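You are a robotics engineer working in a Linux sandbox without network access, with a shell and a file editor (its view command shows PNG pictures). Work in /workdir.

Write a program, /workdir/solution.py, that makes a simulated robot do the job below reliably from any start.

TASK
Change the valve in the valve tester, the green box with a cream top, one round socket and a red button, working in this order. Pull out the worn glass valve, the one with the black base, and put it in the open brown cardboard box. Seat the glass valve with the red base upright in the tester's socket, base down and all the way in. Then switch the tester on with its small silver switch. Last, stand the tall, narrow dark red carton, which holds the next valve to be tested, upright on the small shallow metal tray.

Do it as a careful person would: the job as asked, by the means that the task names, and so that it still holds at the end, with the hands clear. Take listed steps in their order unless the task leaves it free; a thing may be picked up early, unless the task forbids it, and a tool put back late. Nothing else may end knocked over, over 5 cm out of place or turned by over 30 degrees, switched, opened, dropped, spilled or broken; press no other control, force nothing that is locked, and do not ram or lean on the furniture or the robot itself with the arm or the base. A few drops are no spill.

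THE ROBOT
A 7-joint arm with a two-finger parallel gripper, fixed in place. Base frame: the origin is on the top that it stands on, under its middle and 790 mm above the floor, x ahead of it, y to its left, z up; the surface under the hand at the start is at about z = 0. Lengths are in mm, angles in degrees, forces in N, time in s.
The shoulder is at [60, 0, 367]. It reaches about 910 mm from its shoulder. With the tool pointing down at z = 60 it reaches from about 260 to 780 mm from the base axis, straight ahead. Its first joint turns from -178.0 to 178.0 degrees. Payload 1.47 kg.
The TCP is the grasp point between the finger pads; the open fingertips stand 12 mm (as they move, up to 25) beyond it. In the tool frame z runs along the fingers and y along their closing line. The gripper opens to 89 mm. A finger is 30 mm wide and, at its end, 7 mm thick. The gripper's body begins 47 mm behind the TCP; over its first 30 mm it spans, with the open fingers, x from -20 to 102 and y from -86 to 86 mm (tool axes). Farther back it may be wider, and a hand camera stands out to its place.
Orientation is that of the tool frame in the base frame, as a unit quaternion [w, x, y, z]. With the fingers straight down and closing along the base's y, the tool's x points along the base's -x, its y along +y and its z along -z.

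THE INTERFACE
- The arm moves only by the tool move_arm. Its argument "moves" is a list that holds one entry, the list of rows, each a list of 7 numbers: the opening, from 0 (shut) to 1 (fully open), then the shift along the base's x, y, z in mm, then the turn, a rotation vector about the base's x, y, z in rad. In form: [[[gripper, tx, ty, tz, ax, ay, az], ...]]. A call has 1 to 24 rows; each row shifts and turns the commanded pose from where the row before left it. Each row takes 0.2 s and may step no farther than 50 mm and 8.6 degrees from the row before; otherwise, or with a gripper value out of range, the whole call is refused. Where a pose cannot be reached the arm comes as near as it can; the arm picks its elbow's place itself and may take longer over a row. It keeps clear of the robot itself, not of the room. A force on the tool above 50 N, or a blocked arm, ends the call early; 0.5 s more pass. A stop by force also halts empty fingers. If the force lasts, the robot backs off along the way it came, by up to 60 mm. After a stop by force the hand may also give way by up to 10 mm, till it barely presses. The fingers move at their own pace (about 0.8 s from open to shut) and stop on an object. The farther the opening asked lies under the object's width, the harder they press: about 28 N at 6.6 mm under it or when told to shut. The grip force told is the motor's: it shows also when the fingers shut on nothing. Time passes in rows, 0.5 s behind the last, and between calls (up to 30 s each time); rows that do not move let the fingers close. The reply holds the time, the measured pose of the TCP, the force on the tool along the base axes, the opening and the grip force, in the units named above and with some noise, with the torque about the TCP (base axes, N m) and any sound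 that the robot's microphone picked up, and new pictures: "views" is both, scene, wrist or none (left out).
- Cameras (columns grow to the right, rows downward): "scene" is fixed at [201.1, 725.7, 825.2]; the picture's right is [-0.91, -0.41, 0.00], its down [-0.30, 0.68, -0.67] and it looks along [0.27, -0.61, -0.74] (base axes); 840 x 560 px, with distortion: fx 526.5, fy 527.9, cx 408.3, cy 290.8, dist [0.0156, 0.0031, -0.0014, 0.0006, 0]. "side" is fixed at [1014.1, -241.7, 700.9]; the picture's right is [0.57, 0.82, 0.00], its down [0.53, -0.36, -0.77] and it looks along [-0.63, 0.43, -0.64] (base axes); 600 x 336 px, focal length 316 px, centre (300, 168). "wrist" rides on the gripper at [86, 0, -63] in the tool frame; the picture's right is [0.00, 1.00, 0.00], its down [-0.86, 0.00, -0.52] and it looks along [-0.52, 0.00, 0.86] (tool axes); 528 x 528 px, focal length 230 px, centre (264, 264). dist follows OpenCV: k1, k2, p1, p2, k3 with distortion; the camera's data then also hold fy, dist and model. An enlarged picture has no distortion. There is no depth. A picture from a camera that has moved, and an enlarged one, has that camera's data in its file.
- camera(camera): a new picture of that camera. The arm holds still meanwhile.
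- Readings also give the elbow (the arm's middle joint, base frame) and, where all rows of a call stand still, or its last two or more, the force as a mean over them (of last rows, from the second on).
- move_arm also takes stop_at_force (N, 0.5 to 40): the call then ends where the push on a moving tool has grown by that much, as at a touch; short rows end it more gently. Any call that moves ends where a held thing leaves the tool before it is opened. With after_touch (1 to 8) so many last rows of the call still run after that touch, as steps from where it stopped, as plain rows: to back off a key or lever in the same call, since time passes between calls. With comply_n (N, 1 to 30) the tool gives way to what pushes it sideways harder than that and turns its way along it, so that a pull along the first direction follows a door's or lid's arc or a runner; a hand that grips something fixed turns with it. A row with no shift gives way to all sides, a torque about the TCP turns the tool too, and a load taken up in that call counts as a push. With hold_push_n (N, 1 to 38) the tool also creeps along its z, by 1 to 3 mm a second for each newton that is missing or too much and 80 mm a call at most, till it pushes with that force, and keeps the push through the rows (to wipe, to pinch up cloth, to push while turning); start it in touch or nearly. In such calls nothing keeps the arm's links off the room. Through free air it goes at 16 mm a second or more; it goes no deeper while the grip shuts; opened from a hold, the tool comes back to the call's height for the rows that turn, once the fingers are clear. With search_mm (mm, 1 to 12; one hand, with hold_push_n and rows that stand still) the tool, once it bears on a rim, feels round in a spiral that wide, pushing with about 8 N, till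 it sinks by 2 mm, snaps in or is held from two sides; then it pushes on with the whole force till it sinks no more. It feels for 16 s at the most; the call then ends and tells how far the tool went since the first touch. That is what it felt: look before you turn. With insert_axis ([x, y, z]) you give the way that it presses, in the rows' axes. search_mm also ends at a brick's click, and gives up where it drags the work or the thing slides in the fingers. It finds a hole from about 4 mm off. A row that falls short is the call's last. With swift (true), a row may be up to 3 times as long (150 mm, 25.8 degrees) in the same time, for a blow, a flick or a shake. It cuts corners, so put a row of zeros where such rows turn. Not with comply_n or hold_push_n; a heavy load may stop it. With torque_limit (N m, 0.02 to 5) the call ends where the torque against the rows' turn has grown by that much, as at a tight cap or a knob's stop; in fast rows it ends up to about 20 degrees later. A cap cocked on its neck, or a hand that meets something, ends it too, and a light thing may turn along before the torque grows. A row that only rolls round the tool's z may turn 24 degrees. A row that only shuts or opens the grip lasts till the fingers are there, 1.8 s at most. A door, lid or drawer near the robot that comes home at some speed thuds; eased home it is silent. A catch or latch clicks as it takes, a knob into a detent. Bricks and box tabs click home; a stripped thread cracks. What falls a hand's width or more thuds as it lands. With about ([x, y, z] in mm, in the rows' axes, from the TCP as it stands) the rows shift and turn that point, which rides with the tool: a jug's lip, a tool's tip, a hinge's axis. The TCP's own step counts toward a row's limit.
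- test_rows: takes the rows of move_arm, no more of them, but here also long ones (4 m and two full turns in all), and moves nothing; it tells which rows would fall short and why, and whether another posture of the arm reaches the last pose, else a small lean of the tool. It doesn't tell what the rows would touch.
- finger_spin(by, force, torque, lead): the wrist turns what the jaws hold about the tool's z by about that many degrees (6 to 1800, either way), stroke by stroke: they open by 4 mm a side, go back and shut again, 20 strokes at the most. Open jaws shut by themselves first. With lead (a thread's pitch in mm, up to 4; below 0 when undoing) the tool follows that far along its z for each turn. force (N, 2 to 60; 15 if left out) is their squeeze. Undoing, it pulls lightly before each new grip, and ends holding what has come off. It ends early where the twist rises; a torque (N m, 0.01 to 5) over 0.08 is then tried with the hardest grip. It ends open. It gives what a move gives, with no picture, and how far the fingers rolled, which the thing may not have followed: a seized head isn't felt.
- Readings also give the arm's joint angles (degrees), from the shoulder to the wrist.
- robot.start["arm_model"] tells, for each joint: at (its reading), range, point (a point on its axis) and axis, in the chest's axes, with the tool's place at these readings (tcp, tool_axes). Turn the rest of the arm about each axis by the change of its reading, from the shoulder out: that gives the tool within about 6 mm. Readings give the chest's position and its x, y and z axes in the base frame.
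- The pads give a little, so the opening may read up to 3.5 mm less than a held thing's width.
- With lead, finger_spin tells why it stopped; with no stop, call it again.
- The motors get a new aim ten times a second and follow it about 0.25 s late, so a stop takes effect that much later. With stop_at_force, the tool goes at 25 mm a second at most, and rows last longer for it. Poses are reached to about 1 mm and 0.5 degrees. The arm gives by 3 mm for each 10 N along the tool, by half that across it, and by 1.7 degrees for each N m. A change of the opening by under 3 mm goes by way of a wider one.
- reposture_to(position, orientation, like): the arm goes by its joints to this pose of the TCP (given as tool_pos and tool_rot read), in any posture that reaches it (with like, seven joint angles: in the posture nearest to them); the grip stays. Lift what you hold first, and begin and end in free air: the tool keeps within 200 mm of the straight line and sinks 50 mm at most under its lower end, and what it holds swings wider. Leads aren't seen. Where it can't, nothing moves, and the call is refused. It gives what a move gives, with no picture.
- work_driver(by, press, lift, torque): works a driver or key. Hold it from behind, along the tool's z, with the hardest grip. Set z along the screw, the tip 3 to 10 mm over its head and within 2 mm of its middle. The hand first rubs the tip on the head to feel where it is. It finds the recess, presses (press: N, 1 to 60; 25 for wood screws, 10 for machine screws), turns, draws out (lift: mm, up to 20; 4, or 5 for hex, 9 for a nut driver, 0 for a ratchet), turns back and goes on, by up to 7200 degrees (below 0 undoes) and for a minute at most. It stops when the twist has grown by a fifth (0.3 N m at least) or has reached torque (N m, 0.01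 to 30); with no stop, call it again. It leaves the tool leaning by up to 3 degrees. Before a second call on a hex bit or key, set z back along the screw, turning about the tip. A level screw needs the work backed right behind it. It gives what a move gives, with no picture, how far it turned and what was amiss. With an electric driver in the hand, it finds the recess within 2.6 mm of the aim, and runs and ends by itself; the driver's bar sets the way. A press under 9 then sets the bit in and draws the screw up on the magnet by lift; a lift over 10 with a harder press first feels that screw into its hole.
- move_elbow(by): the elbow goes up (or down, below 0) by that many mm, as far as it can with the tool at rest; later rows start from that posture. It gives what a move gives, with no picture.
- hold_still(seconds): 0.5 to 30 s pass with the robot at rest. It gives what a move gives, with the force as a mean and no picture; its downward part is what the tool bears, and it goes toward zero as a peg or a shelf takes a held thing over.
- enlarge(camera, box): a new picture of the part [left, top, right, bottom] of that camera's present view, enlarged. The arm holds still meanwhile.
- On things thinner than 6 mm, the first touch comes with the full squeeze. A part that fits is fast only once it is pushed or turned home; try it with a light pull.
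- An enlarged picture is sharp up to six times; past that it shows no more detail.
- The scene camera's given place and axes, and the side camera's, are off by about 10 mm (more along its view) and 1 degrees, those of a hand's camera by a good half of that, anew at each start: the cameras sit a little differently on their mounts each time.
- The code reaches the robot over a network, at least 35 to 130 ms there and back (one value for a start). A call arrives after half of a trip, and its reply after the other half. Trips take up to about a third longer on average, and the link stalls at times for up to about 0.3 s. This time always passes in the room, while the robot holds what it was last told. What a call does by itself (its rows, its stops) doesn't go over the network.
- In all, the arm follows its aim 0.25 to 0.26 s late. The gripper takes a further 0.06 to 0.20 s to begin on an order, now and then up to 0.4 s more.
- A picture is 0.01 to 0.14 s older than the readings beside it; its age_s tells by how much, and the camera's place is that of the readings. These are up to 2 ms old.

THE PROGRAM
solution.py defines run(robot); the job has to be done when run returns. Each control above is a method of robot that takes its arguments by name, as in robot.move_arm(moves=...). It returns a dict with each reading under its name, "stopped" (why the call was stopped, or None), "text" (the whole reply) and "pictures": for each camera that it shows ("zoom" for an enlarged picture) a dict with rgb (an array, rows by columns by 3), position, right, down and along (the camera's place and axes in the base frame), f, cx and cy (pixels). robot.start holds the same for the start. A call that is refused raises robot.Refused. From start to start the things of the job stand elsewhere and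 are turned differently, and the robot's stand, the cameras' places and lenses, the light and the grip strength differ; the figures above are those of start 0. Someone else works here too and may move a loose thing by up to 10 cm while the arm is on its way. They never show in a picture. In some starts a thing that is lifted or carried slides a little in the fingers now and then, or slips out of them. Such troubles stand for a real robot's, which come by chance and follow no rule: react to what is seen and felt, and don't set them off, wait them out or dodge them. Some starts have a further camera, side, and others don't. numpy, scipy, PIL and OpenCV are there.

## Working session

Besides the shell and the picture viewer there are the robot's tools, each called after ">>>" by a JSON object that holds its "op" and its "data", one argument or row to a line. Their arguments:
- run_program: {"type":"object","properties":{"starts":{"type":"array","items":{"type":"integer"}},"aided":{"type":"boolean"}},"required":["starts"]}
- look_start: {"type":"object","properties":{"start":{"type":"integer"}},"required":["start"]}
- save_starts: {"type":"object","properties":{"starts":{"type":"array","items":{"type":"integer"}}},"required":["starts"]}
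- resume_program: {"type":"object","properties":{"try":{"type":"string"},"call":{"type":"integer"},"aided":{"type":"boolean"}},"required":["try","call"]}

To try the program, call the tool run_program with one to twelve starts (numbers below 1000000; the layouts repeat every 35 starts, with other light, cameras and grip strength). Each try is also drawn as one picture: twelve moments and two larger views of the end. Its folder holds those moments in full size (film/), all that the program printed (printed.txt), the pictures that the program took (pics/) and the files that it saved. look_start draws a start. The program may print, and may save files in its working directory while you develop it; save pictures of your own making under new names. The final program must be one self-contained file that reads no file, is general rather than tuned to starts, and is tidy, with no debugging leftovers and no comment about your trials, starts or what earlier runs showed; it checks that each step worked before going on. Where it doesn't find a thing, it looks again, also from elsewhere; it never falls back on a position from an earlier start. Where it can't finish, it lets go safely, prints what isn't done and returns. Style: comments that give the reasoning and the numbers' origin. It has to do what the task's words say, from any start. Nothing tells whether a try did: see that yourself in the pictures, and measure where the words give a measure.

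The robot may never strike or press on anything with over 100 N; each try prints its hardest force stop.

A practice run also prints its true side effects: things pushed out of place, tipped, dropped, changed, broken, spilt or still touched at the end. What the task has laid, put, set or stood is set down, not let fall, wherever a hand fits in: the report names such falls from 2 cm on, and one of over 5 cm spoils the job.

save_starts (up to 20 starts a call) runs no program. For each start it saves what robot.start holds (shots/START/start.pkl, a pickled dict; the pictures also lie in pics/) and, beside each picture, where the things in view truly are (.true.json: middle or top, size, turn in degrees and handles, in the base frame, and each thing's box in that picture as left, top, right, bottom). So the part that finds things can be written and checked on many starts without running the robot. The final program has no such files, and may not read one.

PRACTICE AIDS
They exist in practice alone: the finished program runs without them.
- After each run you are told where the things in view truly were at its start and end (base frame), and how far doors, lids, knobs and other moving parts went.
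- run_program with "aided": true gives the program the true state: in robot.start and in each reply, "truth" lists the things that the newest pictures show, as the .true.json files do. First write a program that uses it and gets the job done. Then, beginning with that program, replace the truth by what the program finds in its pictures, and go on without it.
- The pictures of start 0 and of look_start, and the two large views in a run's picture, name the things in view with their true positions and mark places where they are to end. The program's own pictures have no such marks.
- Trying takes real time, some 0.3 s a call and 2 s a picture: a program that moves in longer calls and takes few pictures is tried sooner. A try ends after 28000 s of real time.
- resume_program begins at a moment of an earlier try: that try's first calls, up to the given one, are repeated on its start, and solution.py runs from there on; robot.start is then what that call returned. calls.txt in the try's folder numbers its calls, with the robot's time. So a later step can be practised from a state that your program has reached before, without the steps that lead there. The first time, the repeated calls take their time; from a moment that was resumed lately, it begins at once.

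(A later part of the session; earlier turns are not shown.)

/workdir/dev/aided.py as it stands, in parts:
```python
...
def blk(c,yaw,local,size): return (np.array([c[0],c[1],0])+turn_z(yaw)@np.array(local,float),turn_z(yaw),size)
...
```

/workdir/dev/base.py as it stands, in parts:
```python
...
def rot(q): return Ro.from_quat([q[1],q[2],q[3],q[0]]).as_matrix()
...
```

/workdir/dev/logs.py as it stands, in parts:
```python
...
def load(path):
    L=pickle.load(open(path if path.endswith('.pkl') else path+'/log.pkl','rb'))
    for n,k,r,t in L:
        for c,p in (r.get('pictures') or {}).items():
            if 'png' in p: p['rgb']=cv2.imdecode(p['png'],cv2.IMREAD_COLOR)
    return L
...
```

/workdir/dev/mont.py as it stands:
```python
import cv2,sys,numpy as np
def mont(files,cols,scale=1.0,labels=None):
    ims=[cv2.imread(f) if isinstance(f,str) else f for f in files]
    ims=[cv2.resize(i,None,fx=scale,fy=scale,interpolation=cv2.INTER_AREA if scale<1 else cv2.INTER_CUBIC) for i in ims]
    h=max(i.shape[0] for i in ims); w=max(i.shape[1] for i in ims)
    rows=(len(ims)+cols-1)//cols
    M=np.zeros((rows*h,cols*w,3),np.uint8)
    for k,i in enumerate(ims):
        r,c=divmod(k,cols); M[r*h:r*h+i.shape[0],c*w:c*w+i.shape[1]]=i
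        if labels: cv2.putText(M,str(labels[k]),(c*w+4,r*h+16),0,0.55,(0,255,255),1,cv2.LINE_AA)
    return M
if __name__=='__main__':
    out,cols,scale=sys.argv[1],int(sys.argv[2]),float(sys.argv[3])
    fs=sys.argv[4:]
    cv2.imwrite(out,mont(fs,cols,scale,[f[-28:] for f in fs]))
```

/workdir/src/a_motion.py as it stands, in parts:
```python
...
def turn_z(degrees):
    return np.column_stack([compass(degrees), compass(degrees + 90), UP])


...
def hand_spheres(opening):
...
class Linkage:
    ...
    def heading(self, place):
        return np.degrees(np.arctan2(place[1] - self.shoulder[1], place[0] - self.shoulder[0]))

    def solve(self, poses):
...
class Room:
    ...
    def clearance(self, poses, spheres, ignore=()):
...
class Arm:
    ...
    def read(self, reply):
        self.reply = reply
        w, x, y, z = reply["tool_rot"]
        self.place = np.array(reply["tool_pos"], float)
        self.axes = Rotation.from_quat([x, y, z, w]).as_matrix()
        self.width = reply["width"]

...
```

View /workdir/tmp/m1.png

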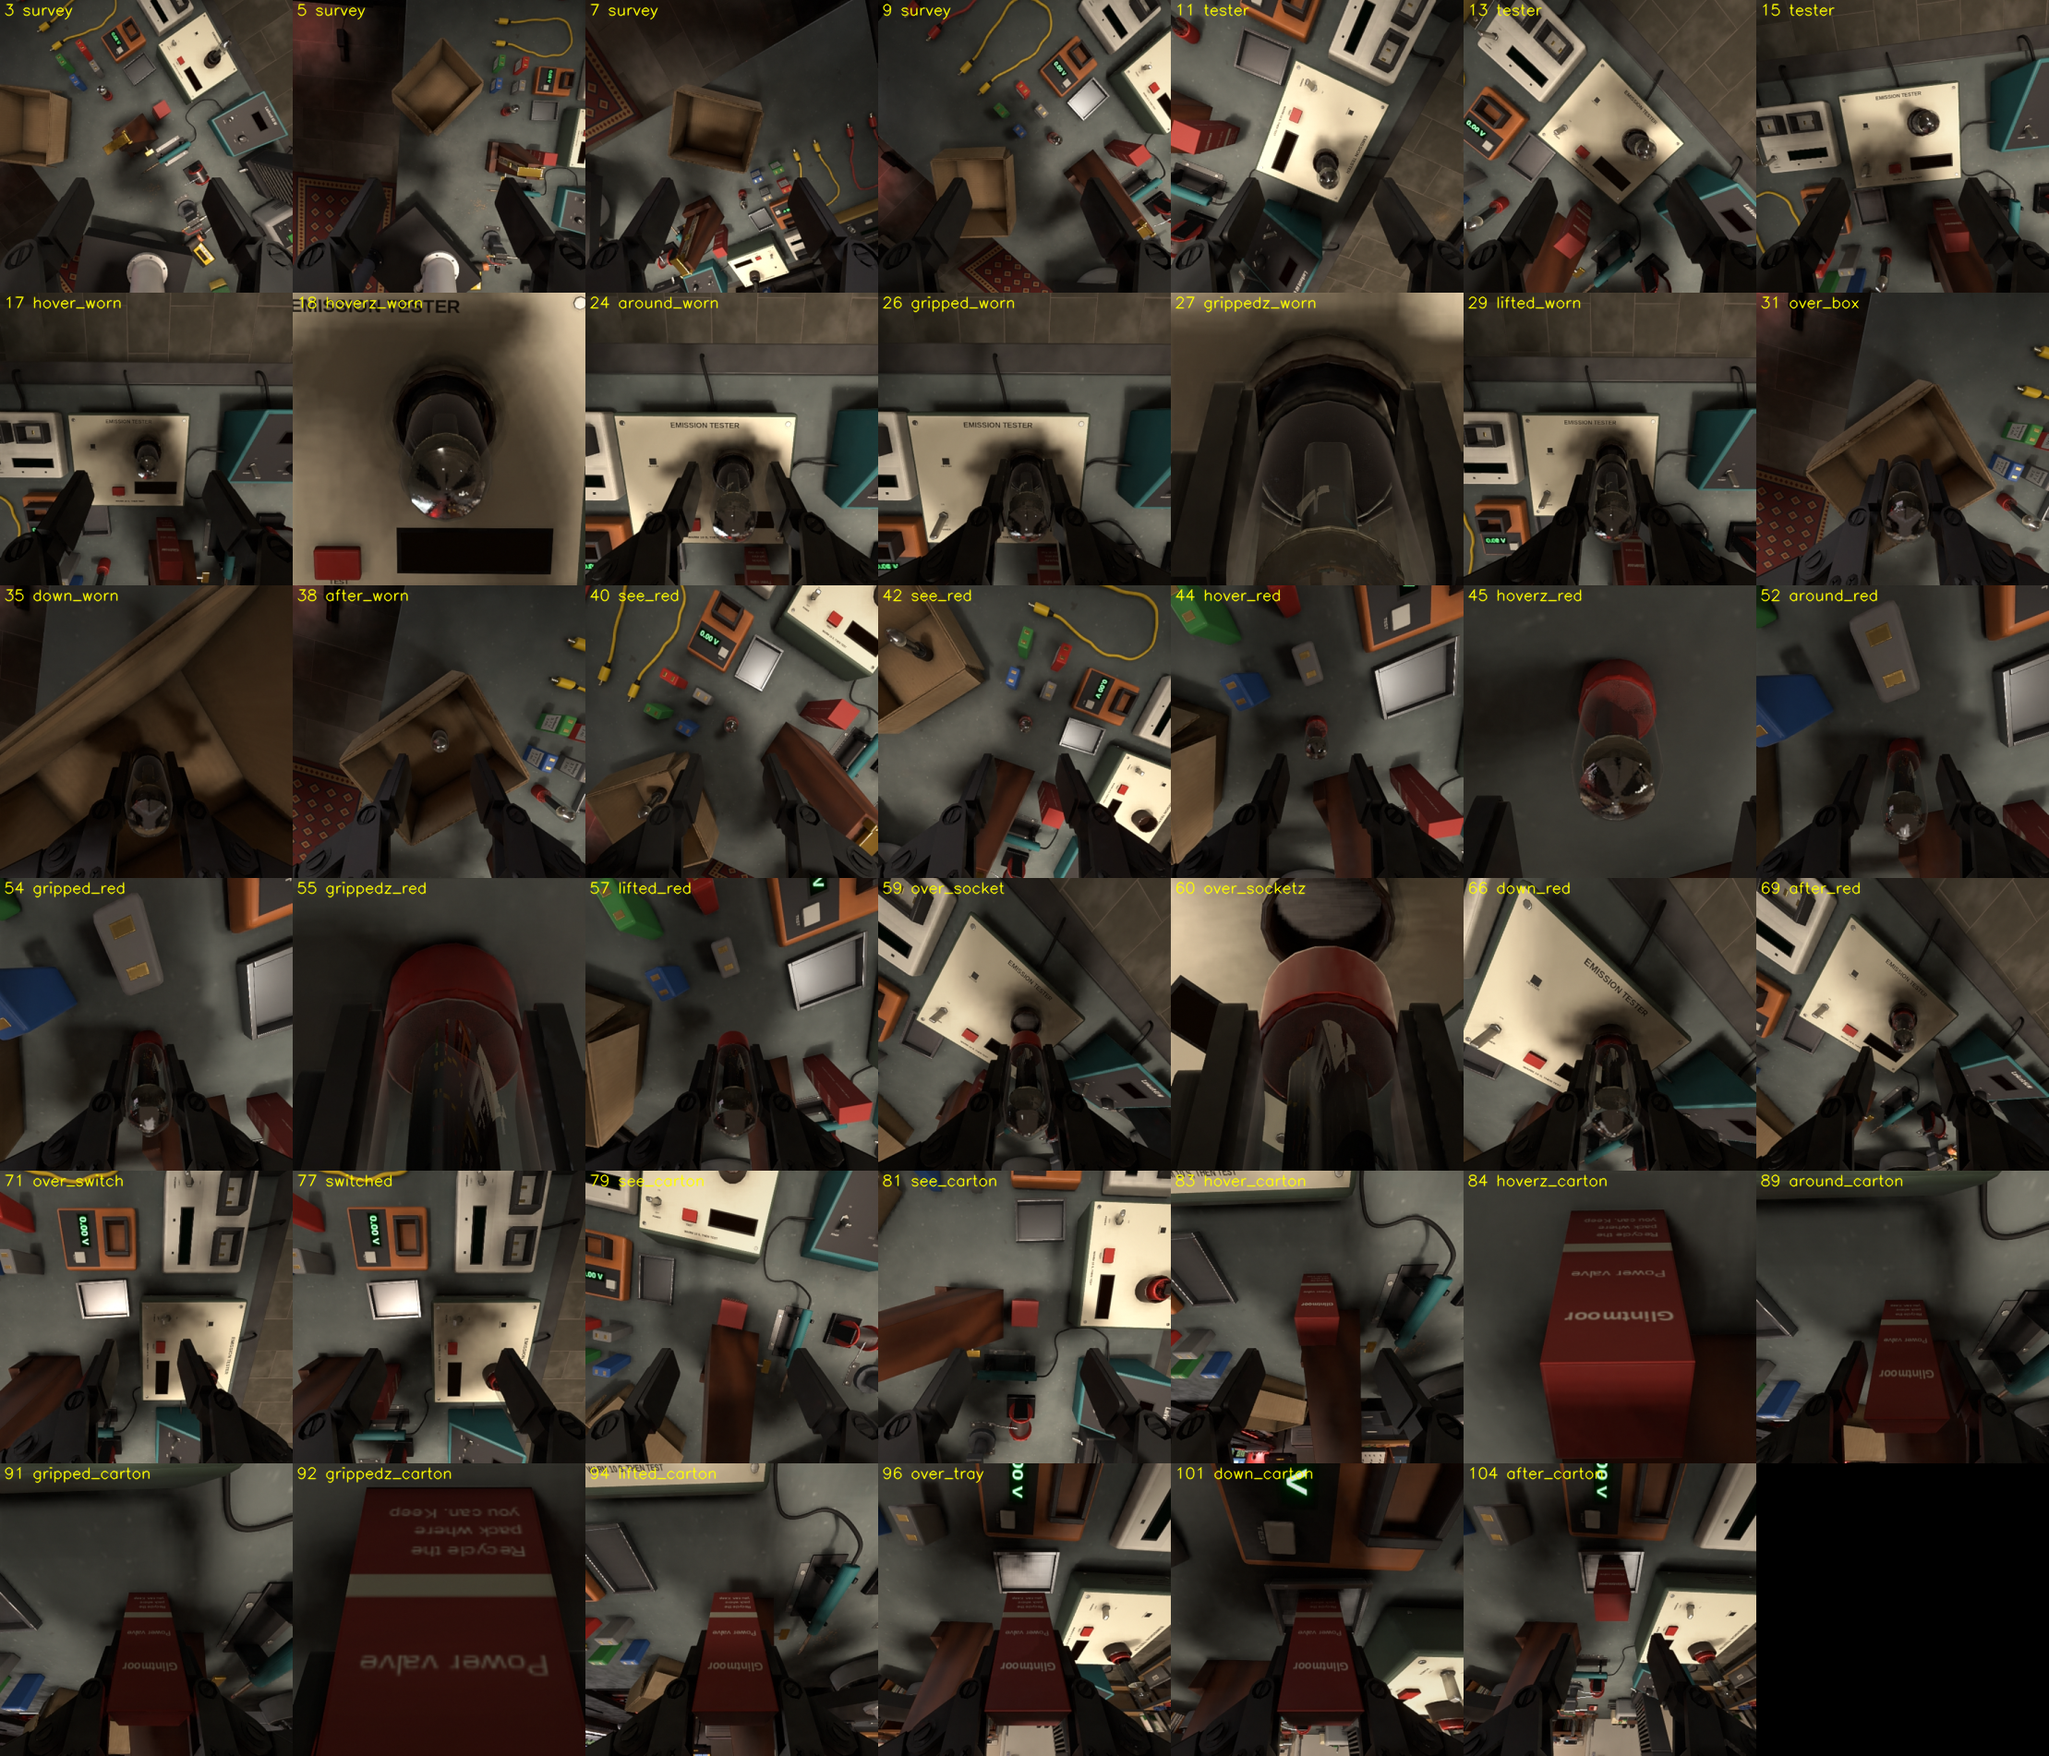

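```bash
cd /workdir; cat > dev/boxreach.py <<'E'
exec(open('/workdir/dev/aided.py').read())
s=pickle.load(open('/workdir/shots/0/start.pkl','rb')); L=Linkage(s); room=Room(L)
for c,yaw in (((627,653),163),((603,615),41),((361,321),-125)):
  c=np.array([*c,0.])
  room.blocks['box']=[blk(c,yaw,(sx*117,0,50),(14,207,100)) for sx in (-1,1)]+[blk(c,yaw,(0,sy*92,50),(248,24,100)) for sy in (-1,1)]
  for z in (56,66,74):
    for pitch in (20,25,30,35,40,45):
        P=np.array([[*(c+turn_z(yaw)@[u,v,z]),L.heading(c)+sp,pitch] for u in range(-80,81,8) for v in range(-56,57,8) for sp in range(-120,121,10)])
        g=room.clearance(P,hand_spheres(46)); i=g.argmax(); print(c,z,pitch,'%.1f'%g[i],turn_z(yaw).T@(P[i,:3]-c),P[i,3]-L.heading(c),np.array(L.solve(P[i:i+1])[2]).ravel())
E
python3 dev/boxreach.py
python3 - <<'E'
import sys; sys.path.insert(0,'/workdir/dev')
import cv2,pickle,numpy as np
from mont import mont
ims=[]
for i,c,b in ((15,'scene',(620,0,840,200)),(11,'scene',(540,0,760,200)),(8,'scene',(470,30,690,230)),(12,'scene',(460,0,700,240)),(17,'scene',(440,180,700,450)),(5,'scene',(440,100,660,300))):
    im=cv2.imread(f'/workdir/shots/{i}/pics/000_{c}.png')[b[1]:b[3],b[0]:b[2]]; ims.append(cv2.resize((255*(im/255.)**.55).astype(np.uint8),None,fx=2.5,fy=2.5,interpolation=cv2.INTER_CUBIC))
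cv2.imwrite('/workdir/tmp/m1.png',mont(ims,3))
E
```

```text
[627. 653.   0.] 56 20 -16.4 [80. 56. 56.] 10.0 [636.2  63.    2.7   7.7]
[627. 653.   0.] 56 25 -11.4 [56. 56. 56.] 20.0 [634.   57.6   9.9  23.6]
[627. 653.   0.] 56 30 -8.3 [40. 48. 56.] 20.0 [635.7  52.7  13.2  26.6]
[627. 653.   0.] 56 35 -9.4 [48. 32. 56.] 20.0 [636.5  46.9  15.8  27.8]
[627. 653.   0.] 56 40 -10.9 [48. 24. 56.] 20.0 [635.5  40.6  19.8  30.9]
[627. 653.   0.] 56 45 -12.2 [48. 16. 56.] 20.0 [636.6  35.2  24.4  34.6]
[627. 653.   0.] 66 20 -16.4 [80. 56. 66.] 10.0 [634.6  63.3   2.7   7.7]
[627. 653.   0.] 66 25 -10.3 [56. 48. 66.] 10.0 [636.   57.7   4.3  10.1]
[627. 653.   0.] 66 30 -4.2 [40. 40. 66.] 10.0 [636.7  51.8   6.1  12.2]
[627. 653.   0.] 66 35 -0.2 [48. 32. 66.] 20.0 [634.3  46.9  15.8  27.8]
[627. 653.   0.] 66 40 -4.8 [40. 32. 66.] 20.0 [629.2  39.5  21.   32.8]
[627. 653.   0.] 66 45 -7.7 [48. 24. 66.] 20.0 [626.8  32.8  26.2  36.7]
[627. 653.   0.] 74 20 -15.3 [72. 56. 74.] 0.0 [635.9  64.4   1.3   3.8]
[627. 653.   0.] 74 25 -10.3 [56. 48. 74.] 10.0 [634.7  57.9   4.3  10.1]
[627. 653.   0.] 74 30 2.6 [48. 40. 74.] 20.0 [636.1  54.2  12.4  25.2]
[627. 653.   0.] 74 35 7.5 [40. 32. 74.] 20.0 [635.9  48.4  15.9  28.1]
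[627. 653.   0.] 74 40 3.2 [40. 32. 74.] 20.0 [627.3  39.6  21.   32.7]
[627. 653.   0.] 74 45 -0.9 [ 8. 32. 74.] 20.0 [634.3  37.6  27.2  39.1]
[603. 615.   0.] 56 20 6.3 [-64.  -0.  56.] -10.0 [611.6  55.5   4.8  13.7]
[603. 615.   0.] 56 25 2.1 [-56.  -0.  56.] -10.0 [605.2  47.8   6.6  15.1]
[603. 615.   0.] 56 30 0.8 [-56.  -0.  56.] -10.0 [593.1  38.7   9.3  17.5]
[603. 615.   0.] 56 35 -4.9 [-56.  -8.  56.] -10.0 [582.   29.9  12.5  19.9]
[603. 615.   0.] 56 40 -4.1 [-48.  -8.  56.] -10.0 [582.2  23.6  17.1  23.8]
[603. 615.   0.] 56 45 -6.0 [ 8.  8. 56.] 20.0 [635.8  36.1  26.9  38.3]
[603. 615.   0.] 66 20 14.8 [-56.  -0.  66.] -10.0 [617.8  58.1   4.6  13.4]
[603. 615.   0.] 66 25 10.5 [-56.  -0.  66.] -10.0 [603.4  48.3   6.6  15. ]
[603. 615.   0.] 66 30 7.4 [-56.  -0.  66.] -10.0 [590.9  39.2   9.2  17.4]
[603. 615.   0.] 66 35 2.7 [-56.  -8.  66.] -10.0 [579.5  30.4  12.4  19.7]
[603. 615.   0.] 66 40 -1.5 [-48.   0.  66.] -10.0 [580.6  24.4  17.6  24.7]
[603. 615.   0.] 66 45 -4.0 [ 0. 16. 66.] 30.0 [634.3  42.8  34.9  52.1]
[603. 615.   0.] 74 20 21.8 [-56.  -0.  74.] -10.0 [616.6  58.5   4.6  13.3]
[603. 615.   0.] 74 25 17.7 [-56.  -0.  74.] -10.0 [602.   48.7   6.6  15. ]
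[603. 615.   0.] 74 30 13.6 [-56.  -0.  74.] -10.0 [589.3  39.7   9.2  17.3]
[603. 615.   0.] 74 35 9.7 [-56.  -8.  74.] -10.0 [577.6  30.9  12.2  19.5]
[603. 615.   0.] 74 40 4.6 [-56.  -8.  74.] -10.0 [569.7  23.   17.6  24.4]
[603. 615.   0.] 74 45 1.4 [-48.   0.  74.] -10.0 [573.1  17.6  25.3  31.8]
[361. 321.   0.] 56 20 20.2 [-16. -16.  56.] 50.00000000000001 [344.2  29.3  33.1  79.4]
[361. 321.   0.] 56 25 19.1 [-48.  16.  56.] -30.0 [355.3  18.7  40.9  66.5]
[361. 321.   0.] 56 30 17.7 [-24. -16.  56.] 40.00000000000001 [336.   21.7  60.8  94.8]
[361. 321.   0.] 56 35 14.7 [-56. -16.  56.] 40.00000000000001 [361.   23.6  68.9 102. ]
[361. 321.   0.] 56 40 2.5 [  8. -40.  56.] 60.00000000000001 [326.4  39.2  69.4 125.3]
[361. 321.   0.] 56 45 2.0 [64. 40. 56.] -120.0 [429.4  82.1  32.2 146.5]
[361. 321.   0.] 66 20 23.9 [16. -8. 66.] 50.00000000000001 [314.2  28.8  34.7  82.8]
[361. 321.   0.] 66 25 21.7 [-24. -16.  66.] 50.00000000000001 [344.1  29.8  42.3  87.9]
[361. 321.   0.] 66 30 17.9 [-56. -16.  66.] 40.00000000000001 [358.4  23.7  53.2  86.7]
[361. 321.   0.] 66 35 18.1 [-40. -16.  66.] 40.00000000000001 [343.8  23.6  69.5 102.9]
[361. 321.   0.] 66 40 7.0 [-64. -24.  66.] 50.00000000000001 [371.2  33.9  69.2 112.2]
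[361. 321.   0.] 66 45 2.0 [-64. -40.  66.] 60.00000000000001 [383.9  44.2  69.2 121.2]
[361. 321.   0.] 74 20 28.3 [-16.  -8.  74.] 50.00000000000001 [341.2  32.1  30.9  78.2]
[361. 321.   0.] 74 25 24.5 [-24.   8.  74.] -30.0 [327.2  18.8  41.6  67.7]
[361. 321.   0.] 74 30 21.4 [-24.  16.  74.] -30.0 [328.   16.2  62.6  86. ]
[361. 321.   0.] 74 35 19.2 [-48. -16.  74.] 40.00000000000001 [347.   24.2  66.5  99.7]
[361. 321.   0.] 74 40 10.0 [-48. -24.  74.] 50.00000000000001 [354.9  34.   69.7 113.2]
[361. 321.   0.] 74 45 2.0 [-64. -40.  74.] 60.00000000000001 [381.2  44.5  68.4 120.2]
```

View /workdir/tmp/m1.png

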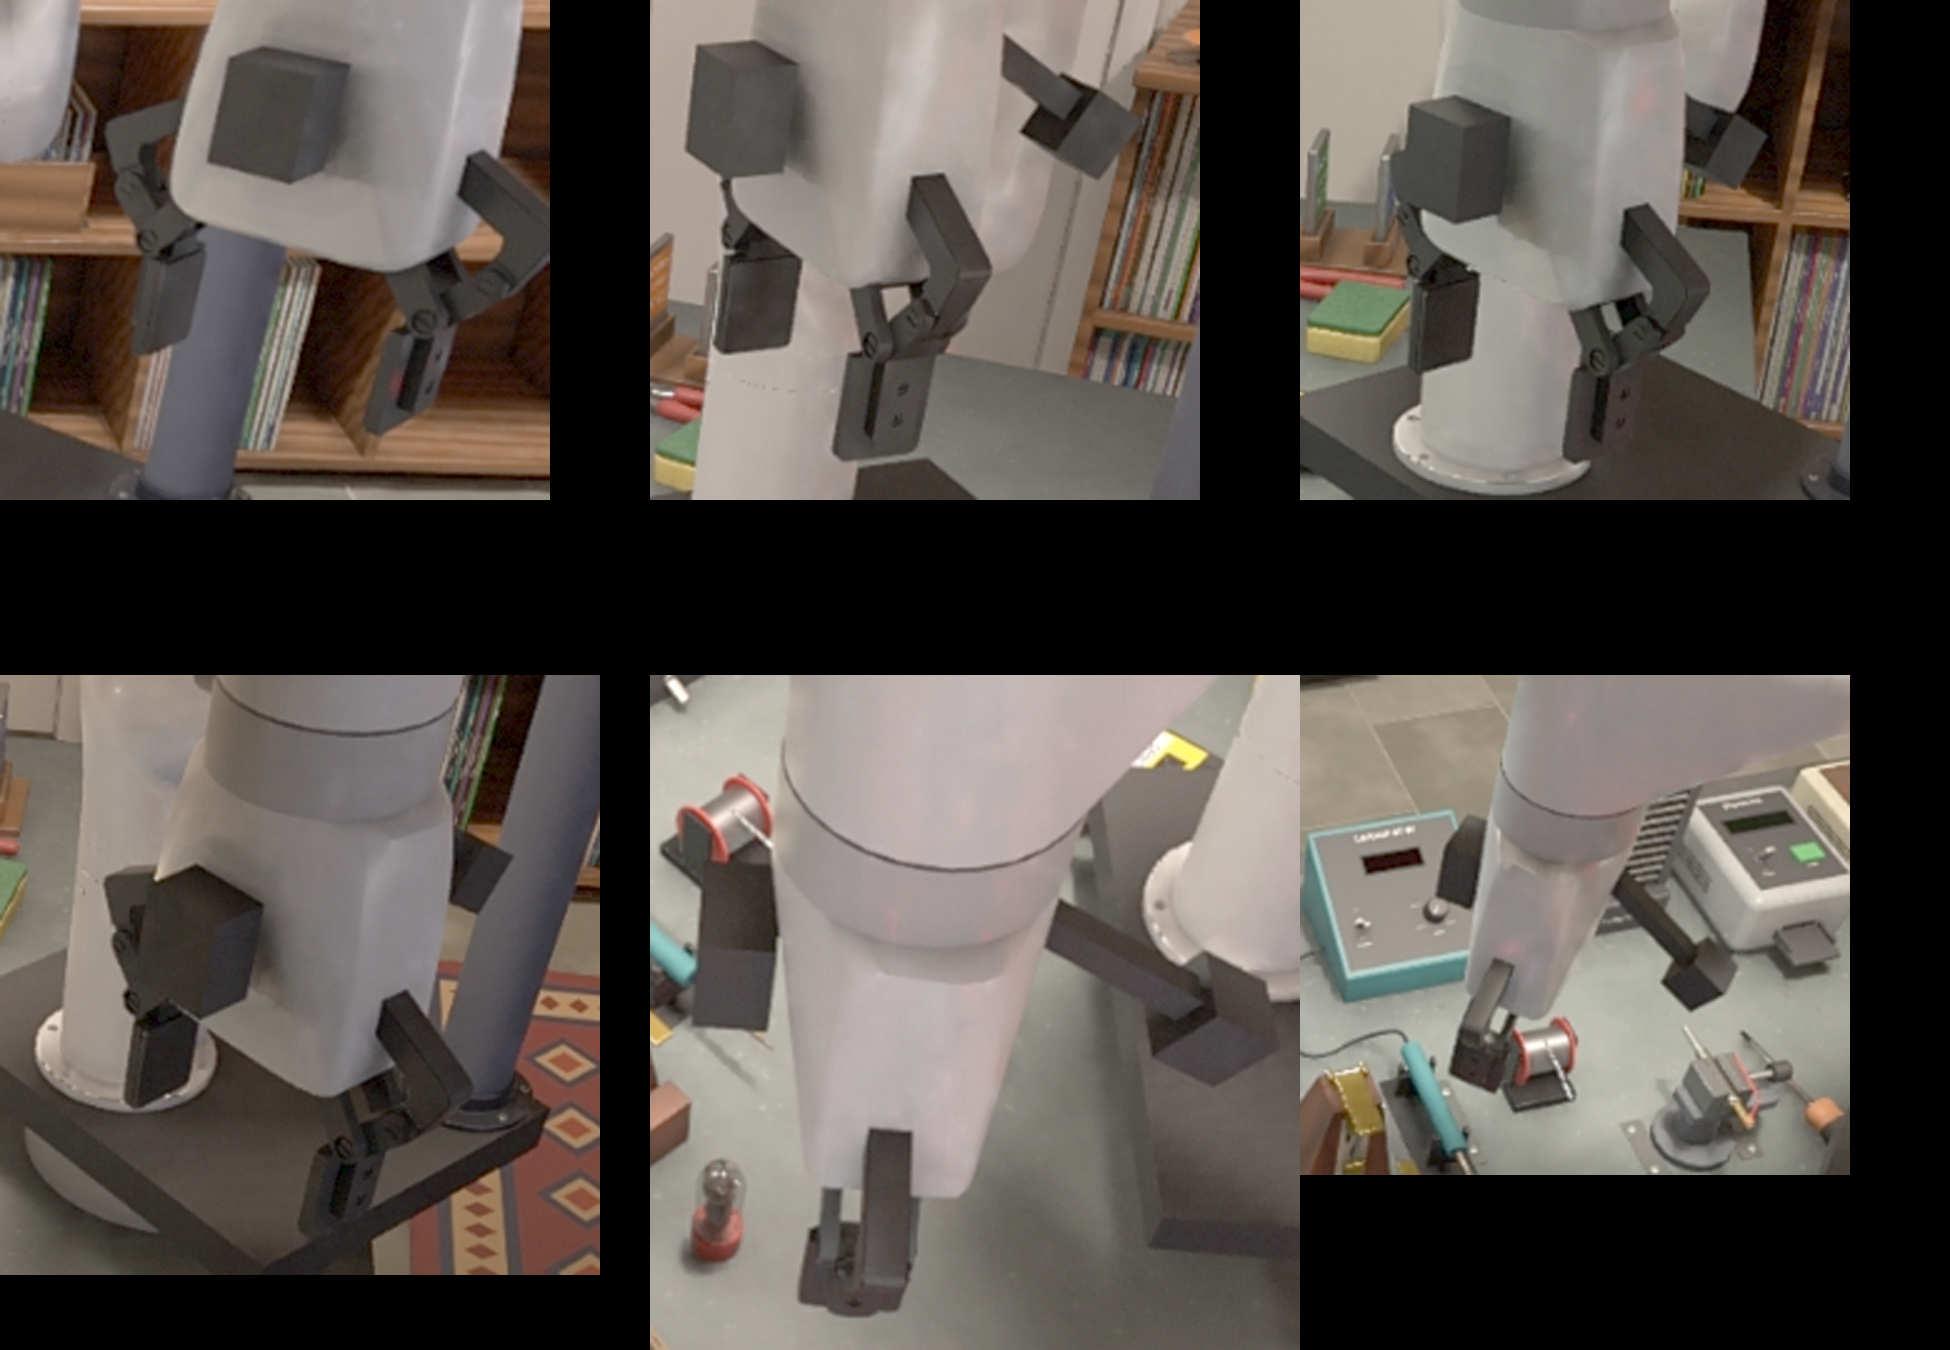

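```bash
cd /workdir; cat > dev/cube.py <<'E'
import sys; sys.path.insert(0,'/workdir/dev')
from base import *; import cv2; from mont import mont
from scipy.optimize import least_squares
S={i:pickle.load(open(f'/workdir/shots/{i}/start.pkl','rb')) for i in (15,11,8)}
org={15:(620,0,0),11:(540,0,650),8:(470,30,1300)}
def pr(i,P,off):
    s=S[i]; c=s['pictures']['scene']; W=rot(s['tool_rot'])@np.array(P,float)+s['tool_pos']; d=W-c['position']; z=d@c['along']
    return np.array([(c['cx']+c['f']*(d@c['right'])/z-org[i][0]+.5)*2.5+org[i][2],(c['cy']+c['f']*(d@c['down'])/z-org[i][1]+.5)*2.5])+off
def res(x):
    x0,x1,hy,z0,z1=x[:5]; o={15:x[5:7],11:x[7:9],8:x[9:11]}
    obs=[(15,(x0,-hy,z1),(209,165)),(15,(x0,hy,z1),(290,183)),(15,(x0,hy,z0),(320,78)),(15,(x0,-hy,z0),(232,60)),(15,(x1,hy,z0),(349,64)),(15,(-15,51.5,12),(376,435)),(15,(-15,-44.5,12),(140,354)),
     (11,(x0,-hy,z1),(686,152)),(11,(x0,hy,z1),(724,178)),(11,(x1,hy,z1),(775,176)),(11,(x0,-hy,z0),(697,45)),(11,(x0,hy,z0),(742,66)),(11,(x1,hy,z0),(797,63)),(11,(-15,51.5,12),(838,460)),(11,(15,51.5,12),(910,457)),(11,(-15,-44.5,12),(719,352)),(11,(15,-44.5,12),(789,348)),
     (8,(x0,-hy,z1),(1409,195)),(8,(x0,hy,z1),(1460,221)),(8,(x1,hy,z1),(1501,211)),(8,(x0,-hy,z0),(1409,106)),(8,(x0,hy,z0),(1463,129)),(8,(x1,hy,z0),(1509,118)),(8,(-15,51.5,12),(1577,462)),(8,(-15,-44.5,12),(1421,372))]
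    return np.concatenate([pr(i,P,o[i])-uv for i,P,uv in obs])
r=least_squares(res,[-60,-36,15,-125,-85,0,0,0,0,0,0]); print(r.x,r.fun)
for P in [(-20,50,-47),(-20,-50,-47),(0,86,-60),(0,80,-40)]: print(P,pr(15,P,r.x[5:7]),pr(11,P,r.x[7:9]))
E
python3 dev/cube.py
```

```text
[ -54.03  -33.81   15.79 -117.9   -81.75    5.13   20.09   -5.76   30.56   49.27  -42.64] [-1.18 -3.01  0.75  0.84 -3.07 -2.93 -1.38 -4.19 -0.87  0.19 -0.88  3.22  6.64  5.88  0.04 -1.69  1.37  0.37  4.66 -2.75  1.25 -1.2  -2.58  2.5  -1.54  0.99 -2.16  1.34  0.9  -5.58 -0.23  5.01 -1.73
  1.   -1.75  3.26 -2.07  2.26 -1.56  2.16  4.12  0.83  2.46  0.51 -0.95  2.35 -4.63 -7.01  4.39 -4.37]
(-20, 50, -47) [408.42 285.81] [848.5  303.31]
(-20, -50, -47) [157.01 213.52] [719.84 207.39]
(0, 86, -60) [549.66 264.05] [965.97 299.32]
(0, 80, -40) [514.15 315.22] [943.96 350.6 ]
```

```bash
cd /workdir && ls -la . dev src runs && cat src/a_motion.py
```

```text
.:
total 40
drwxr-xr-x  9 agent agent 4096 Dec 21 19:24 .
drwxr-xr-x 22 root  root  4096 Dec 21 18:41 ..
drwxr-xr-x  3 agent agent 4096 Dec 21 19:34 dev
drwxr-xr-x  2 agent agent 4096 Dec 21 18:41 pics
drwxr-xr-x  8 agent agent 4096 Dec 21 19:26 runs
drwxr-xr-x 22 agent agent 4096 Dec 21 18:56 shots
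-rw-r--r--  1 agent agent   43 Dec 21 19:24 solution.py
drwxr-xr-x  2 agent agent 4096 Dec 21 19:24 src
drwxr-xr-x  3 agent agent 4096 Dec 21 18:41 start0
drwxr-xr-x  2 agent agent 4096 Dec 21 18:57 tmp

dev:
total 68
drwxr-xr-x 3 agent agent  4096 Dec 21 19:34 .
drwxr-xr-x 9 agent agent  4096 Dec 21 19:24 ..
drwxr-xr-x 2 agent agent  4096 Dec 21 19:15 __pycache__
-rw-r--r-- 1 agent agent 11018 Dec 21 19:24 aided.py
-rw-r--r-- 1 agent agent  4400 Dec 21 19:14 base.py
-rw-r--r-- 1 agent agent   731 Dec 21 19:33 boxreach.py
-rw-r--r-- 1 agent agent   526 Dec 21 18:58 camv.py
-rw-r--r-- 1 agent agent  1565 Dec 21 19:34 cube.py
-rw-r--r-- 1 agent agent  1861 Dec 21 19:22 hand.py
-rw-r--r-- 1 agent agent  1224 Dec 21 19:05 lamp.py
-rw-r--r-- 1 agent agent   841 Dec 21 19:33 logs.py
-rw-r--r-- 1 agent agent   789 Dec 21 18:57 mont.py
-rw-r--r-- 1 agent agent   447 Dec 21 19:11 showlog.py
-rw-r--r-- 1 agent agent   855 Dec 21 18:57 summ.py

runs:
total 32
drwxr-xr-x 8 agent agent 4096 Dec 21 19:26 .
drwxr-xr-x 9 agent agent 4096 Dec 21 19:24 ..
drwxr-xr-x 4 agent agent 4096 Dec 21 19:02 002_start0
drwxr-xr-x 4 agent agent 4096 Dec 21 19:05 003_start0
drwxr-xr-x 4 agent agent 4096 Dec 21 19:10 004_start0
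drwxr-xr-x 4 agent agent 4096 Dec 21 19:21 005_start0
drwxr-xr-x 4 agent agent 4096 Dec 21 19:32 006_start13
drwxr-xr-x 4 agent agent 4096 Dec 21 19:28 006_start3

src:
total 20
drwxr-xr-x 2 agent agent 4096 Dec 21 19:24 .
drwxr-xr-x 9 agent agent 4096 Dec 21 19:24 ..
-rw-r--r-- 1 agent agent 8708 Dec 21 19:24 a_motion.py
import cv2
import numpy as np
from scipy import ndimage
from scipy.optimize import least_squares, minimize
from scipy.spatial.transform import Rotation

UP = np.array([0.0, 0.0, 1.0])
FULL_OPENING = 89.0


class Trouble(Exception):
    """A step went wrong in a way that a fresh look and another try may mend."""


class Dropped(Trouble):
    """The held thing left the fingers."""


def unit(v):
    return v / np.maximum(np.linalg.norm(v, axis=-1, keepdims=True), 1e-9)


def wrap(degrees, period=360.0):
    return (degrees + period / 2) % period - period / 2


def compass(degrees):
    return np.array([np.cos(np.radians(degrees)), np.sin(np.radians(degrees)), 0.0])


def turn_z(degrees):
    return np.column_stack([compass(degrees), compass(degrees + 90), UP])


def tool_axes(poses):
    yaw, pitch = np.radians(poses[..., 3]), np.radians(poses[..., 4])
    cy, sy, cp, sp = np.cos(yaw), np.sin(yaw), np.cos(pitch), np.sin(pitch)
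    return np.stack([np.stack([cy * cp, sy, cy * sp], -1),
                     np.stack([sy * cp, -cy, sy * sp], -1),
                     np.stack([sp, 0 * sp, -cp], -1)], -2)


def raised(pose, by):
    return pose + np.array([0, 0, by, 0, 0])


def between(corners, step, turn):
    """Poses along a chain of poses, at most `step` mm and `turn` degrees apart."""
    out = []
    for a, b in zip(corners, corners[1:]):
        d = b - a
        count = int(np.ceil(max(np.linalg.norm(d[:3]) / step, np.hypot(*d[3:]) / turn, 1e-9)))
        out += [a + d * (i + 1) / count for i in range(count)]
    return np.array(out)


def fingertip(opening):
    return 25.0 - 13.0 * (opening / FULL_OPENING) ** 3


def hand_spheres(opening):
    half, tip = opening / 2, fingertip(opening)
    spheres = [(-50, 0, -100, 30), (92, 0, -74, 24), (68, 0, -105, 16)]
    spheres += [(0, 0, z, 46) for z in (-165, -205, -250)]
    for y in (-30, 0, 30):
        spheres += [(0, y, -68, 23), (0, y, -98, 31), (0, 0.6 * y, -128, 38)]
    for side in (-1, 1):
        spheres += [(x, side * (half + 4), tip - back, 4.5) for x in (-11, 0, 11) for back in (4, 18)]
        for x in (-7, 7):
            spheres += [(x, side * (half + 12), tip - 34, 10), (x, side * (half + 20), tip - 52, 14)]
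        spheres.append((0, side * (0.75 * half + 36), -62, 18))
    return np.array(spheres, float)


class Linkage:
    def __init__(self, start):
        model = start["arm_model"]
        point, axis = np.array(model["point"]), np.array(model["axis"])
        self.shoulder = np.array(start["chest position"]) + point[1]
        self.upper = np.linalg.norm(point[3] - point[1])
        self.fore = np.linalg.norm(point[5] - point[3])
        self.kink = np.arccos(abs(unit(point[5] - point[3]) @ axis[4]))
        to_tcp = np.array(model["tcp"]) - point[5]
        self.hand = abs(to_tcp @ axis[6])
        self.offset = np.sqrt(to_tcp @ to_tcp - self.hand ** 2)

    def heading(self, place):
        return np.degrees(np.arctan2(place[1] - self.shoulder[1], place[0] - self.shoulder[0]))

    def solve(self, poses):
        axes = tool_axes(poses)
        x, z = axes[..., 0], axes[..., 2]
        knuckle = poses[:, :3] - self.hand * z
        forearm = unit((knuckle - self.shoulder) * [1, 1, 0])
        for _ in range(8):
            across = unit(forearm - z * np.sum(forearm * z, 1, keepdims=True))
            wrist = knuckle - self.offset * across
            span = wrist - self.shoulder
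            out, reach = unit(span * [1, 1, 0]), np.linalg.norm(span, axis=1)
            cosine = (reach ** 2 + self.fore ** 2 - self.upper ** 2) / (2 * reach * self.fore)
            slope = np.arcsin(span[:, 2] / reach) - np.arccos(np.clip(cosine, -1, 1)) + self.kink
            forearm = out * np.cos(slope)[:, None] + UP * np.sin(slope)[:, None]
        hinge = np.cross(across, z)
        twist = np.degrees(np.arccos(np.clip(np.sum(hinge * np.cross(UP, out), 1), -1, 1)))
        bend = np.degrees(np.arccos(np.sum(forearm * z, 1)))
        roll = np.degrees(np.arccos(np.clip(np.sum(across * x, 1), -1, 1)))
        easy = (reach < self.upper + self.fore - 12) & (reach > 200) & (bend > 12) & (twist < 70) & (roll < 155)
        links = [wrist + side * 42 * hinge - back * forearm for side in (-1, 1) for back in (0, 70, 140, 210)]
        return easy, np.stack(links, 1), (reach, bend, twist, roll)


class Room:
    def __init__(self, linkage):
        self.linkage = linkage
        self.blocks = {}

    def gap(self, points, ignore=()):
        gap = points[..., 2].copy()
        for name, blocks in self.blocks.items():
            if name in ignore:
                continue
            for centre, axes, size in blocks:
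                out = np.abs((points - centre) @ axes) - np.asarray(size) / 2
                gap = np.minimum(gap, np.linalg.norm(np.maximum(out, 0), axis=-1) + np.minimum(out.max(-1), 0))
        return gap

    def clearance(self, poses, spheres, ignore=()):
        easy, links, _ = self.linkage.solve(poses)
        result = np.full(len(poses), -1000.0)
        if easy.any():
            poses, links = poses[easy], links[easy]
            centres = poses[:, None, :3] + np.einsum("nij,sj->nsi", tool_axes(poses), spheres[:, :3])
            result[easy] = np.minimum((self.gap(centres, ignore) - spheres[:, 3]).min(1),
                                      self.gap(links, ignore).min(1) - 50)
        return result

    def route(self, a, b, spheres):
        side = np.append(np.cross(unit((b - a)[:3] * [1, 1, 0]), UP), [0, 0])
        routes = [[a, b]]
        for height in (150, 175, 200, 240, 290, 340):
            a_up, b_up = raised(a, max(0, height - a[2])), raised(b, max(0, height - b[2]))
            routes += [[a, a_up, b_up, b], [a, a_up, np.append(a_up[:3], b[3:]), b_up, b],
                       [a, a_up, np.append(b_up[:3], a[3:]), b_up, b]]
            for share in (0.25, 0.5, 0.75):
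                for aside in (0, -70, 70, -140, 140, -220, 220):
                    via = a + share * (b - a) + aside * side
                    via[2] = height
                    routes += [[a, via, b], [a, a_up, via, b_up, b]]
        routes.sort(key=lambda r: np.linalg.norm(np.diff(r, axis=0)[:, :3], axis=1).sum() + 5 * len(r))
        wanted = min(25.0, self.clearance(np.array([a, b]), spheres).min() - 2)
        best, best_gap = None, 6.0
        for route in routes:
            gap = self.clearance(between(route, 20, 8), spheres).min()
            if gap > best_gap:
                best, best_gap = route, gap
                if gap >= wanted:
                    break
        if best is None:
            raise Trouble("no clear way for the arm")
        return best


class Arm:
    def __init__(self, robot):
        self.robot = robot
        self.opening = FULL_OPENING
        self.load = None
        self.read(robot.start)
        self.adopt_reading()

    def read(self, reply):
        self.reply = reply
        w, x, y, z = reply["tool_rot"]
        self.place = np.array(reply["tool_pos"], float)
        self.axes = Rotation.from_quat([x, y, z, w]).as_matrix()
        self.width = reply["width"]

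    def adopt_reading(self, near_yaw=0.0):
        x, y, z = self.axes.T
        yaw = near_yaw + wrap(np.degrees(np.arctan2(y[0], -y[1])) - near_yaw)
        self.pose = np.append(self.place, [yaw, np.degrees(np.arctan2(x[2], -z[2]))])
        self.aim_axes = self.axes

    def send(self, rows, **options):
        rows = [[self.opening / FULL_OPENING] + [float(v) for v in row] for row in rows]
        self.read(self.robot.move_arm(moves=[rows], **options))
        return self.reply

    def follow(self, corners, step=40.0, **options):
        poses = between([self.pose] + list(corners), step, 7.5)
        for first in range(0, len(poses), 24):
            rows = []
            for pose in poses[first:first + 24]:
                axes = tool_axes(pose)
                rows.append([*(pose - self.pose)[:3], *Rotation.from_matrix(axes @ self.aim_axes.T).as_rotvec()])
                self.pose, self.aim_axes = pose, axes
            stopped = self.send(rows, **options)["stopped"]
            if stopped:
                self.adopt_reading(self.pose[3])
                return stopped
        return None

    def rest(self, **options):
        return self.send([[0] * 6] * 2, **options)

    def trim(self):
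        for _ in range(3):
            error = self.pose[:3] - self.place
            twist = Rotation.from_matrix(self.aim_axes @ self.axes.T).as_rotvec()
            if np.linalg.norm(error[:2]) < 0.6 and abs(error[2]) < 1.5:
                break
            self.send([[*error, *twist], [0] * 6])

    def grip(self, opening):
        self.opening = opening
        self.send([[0] * 6])
```

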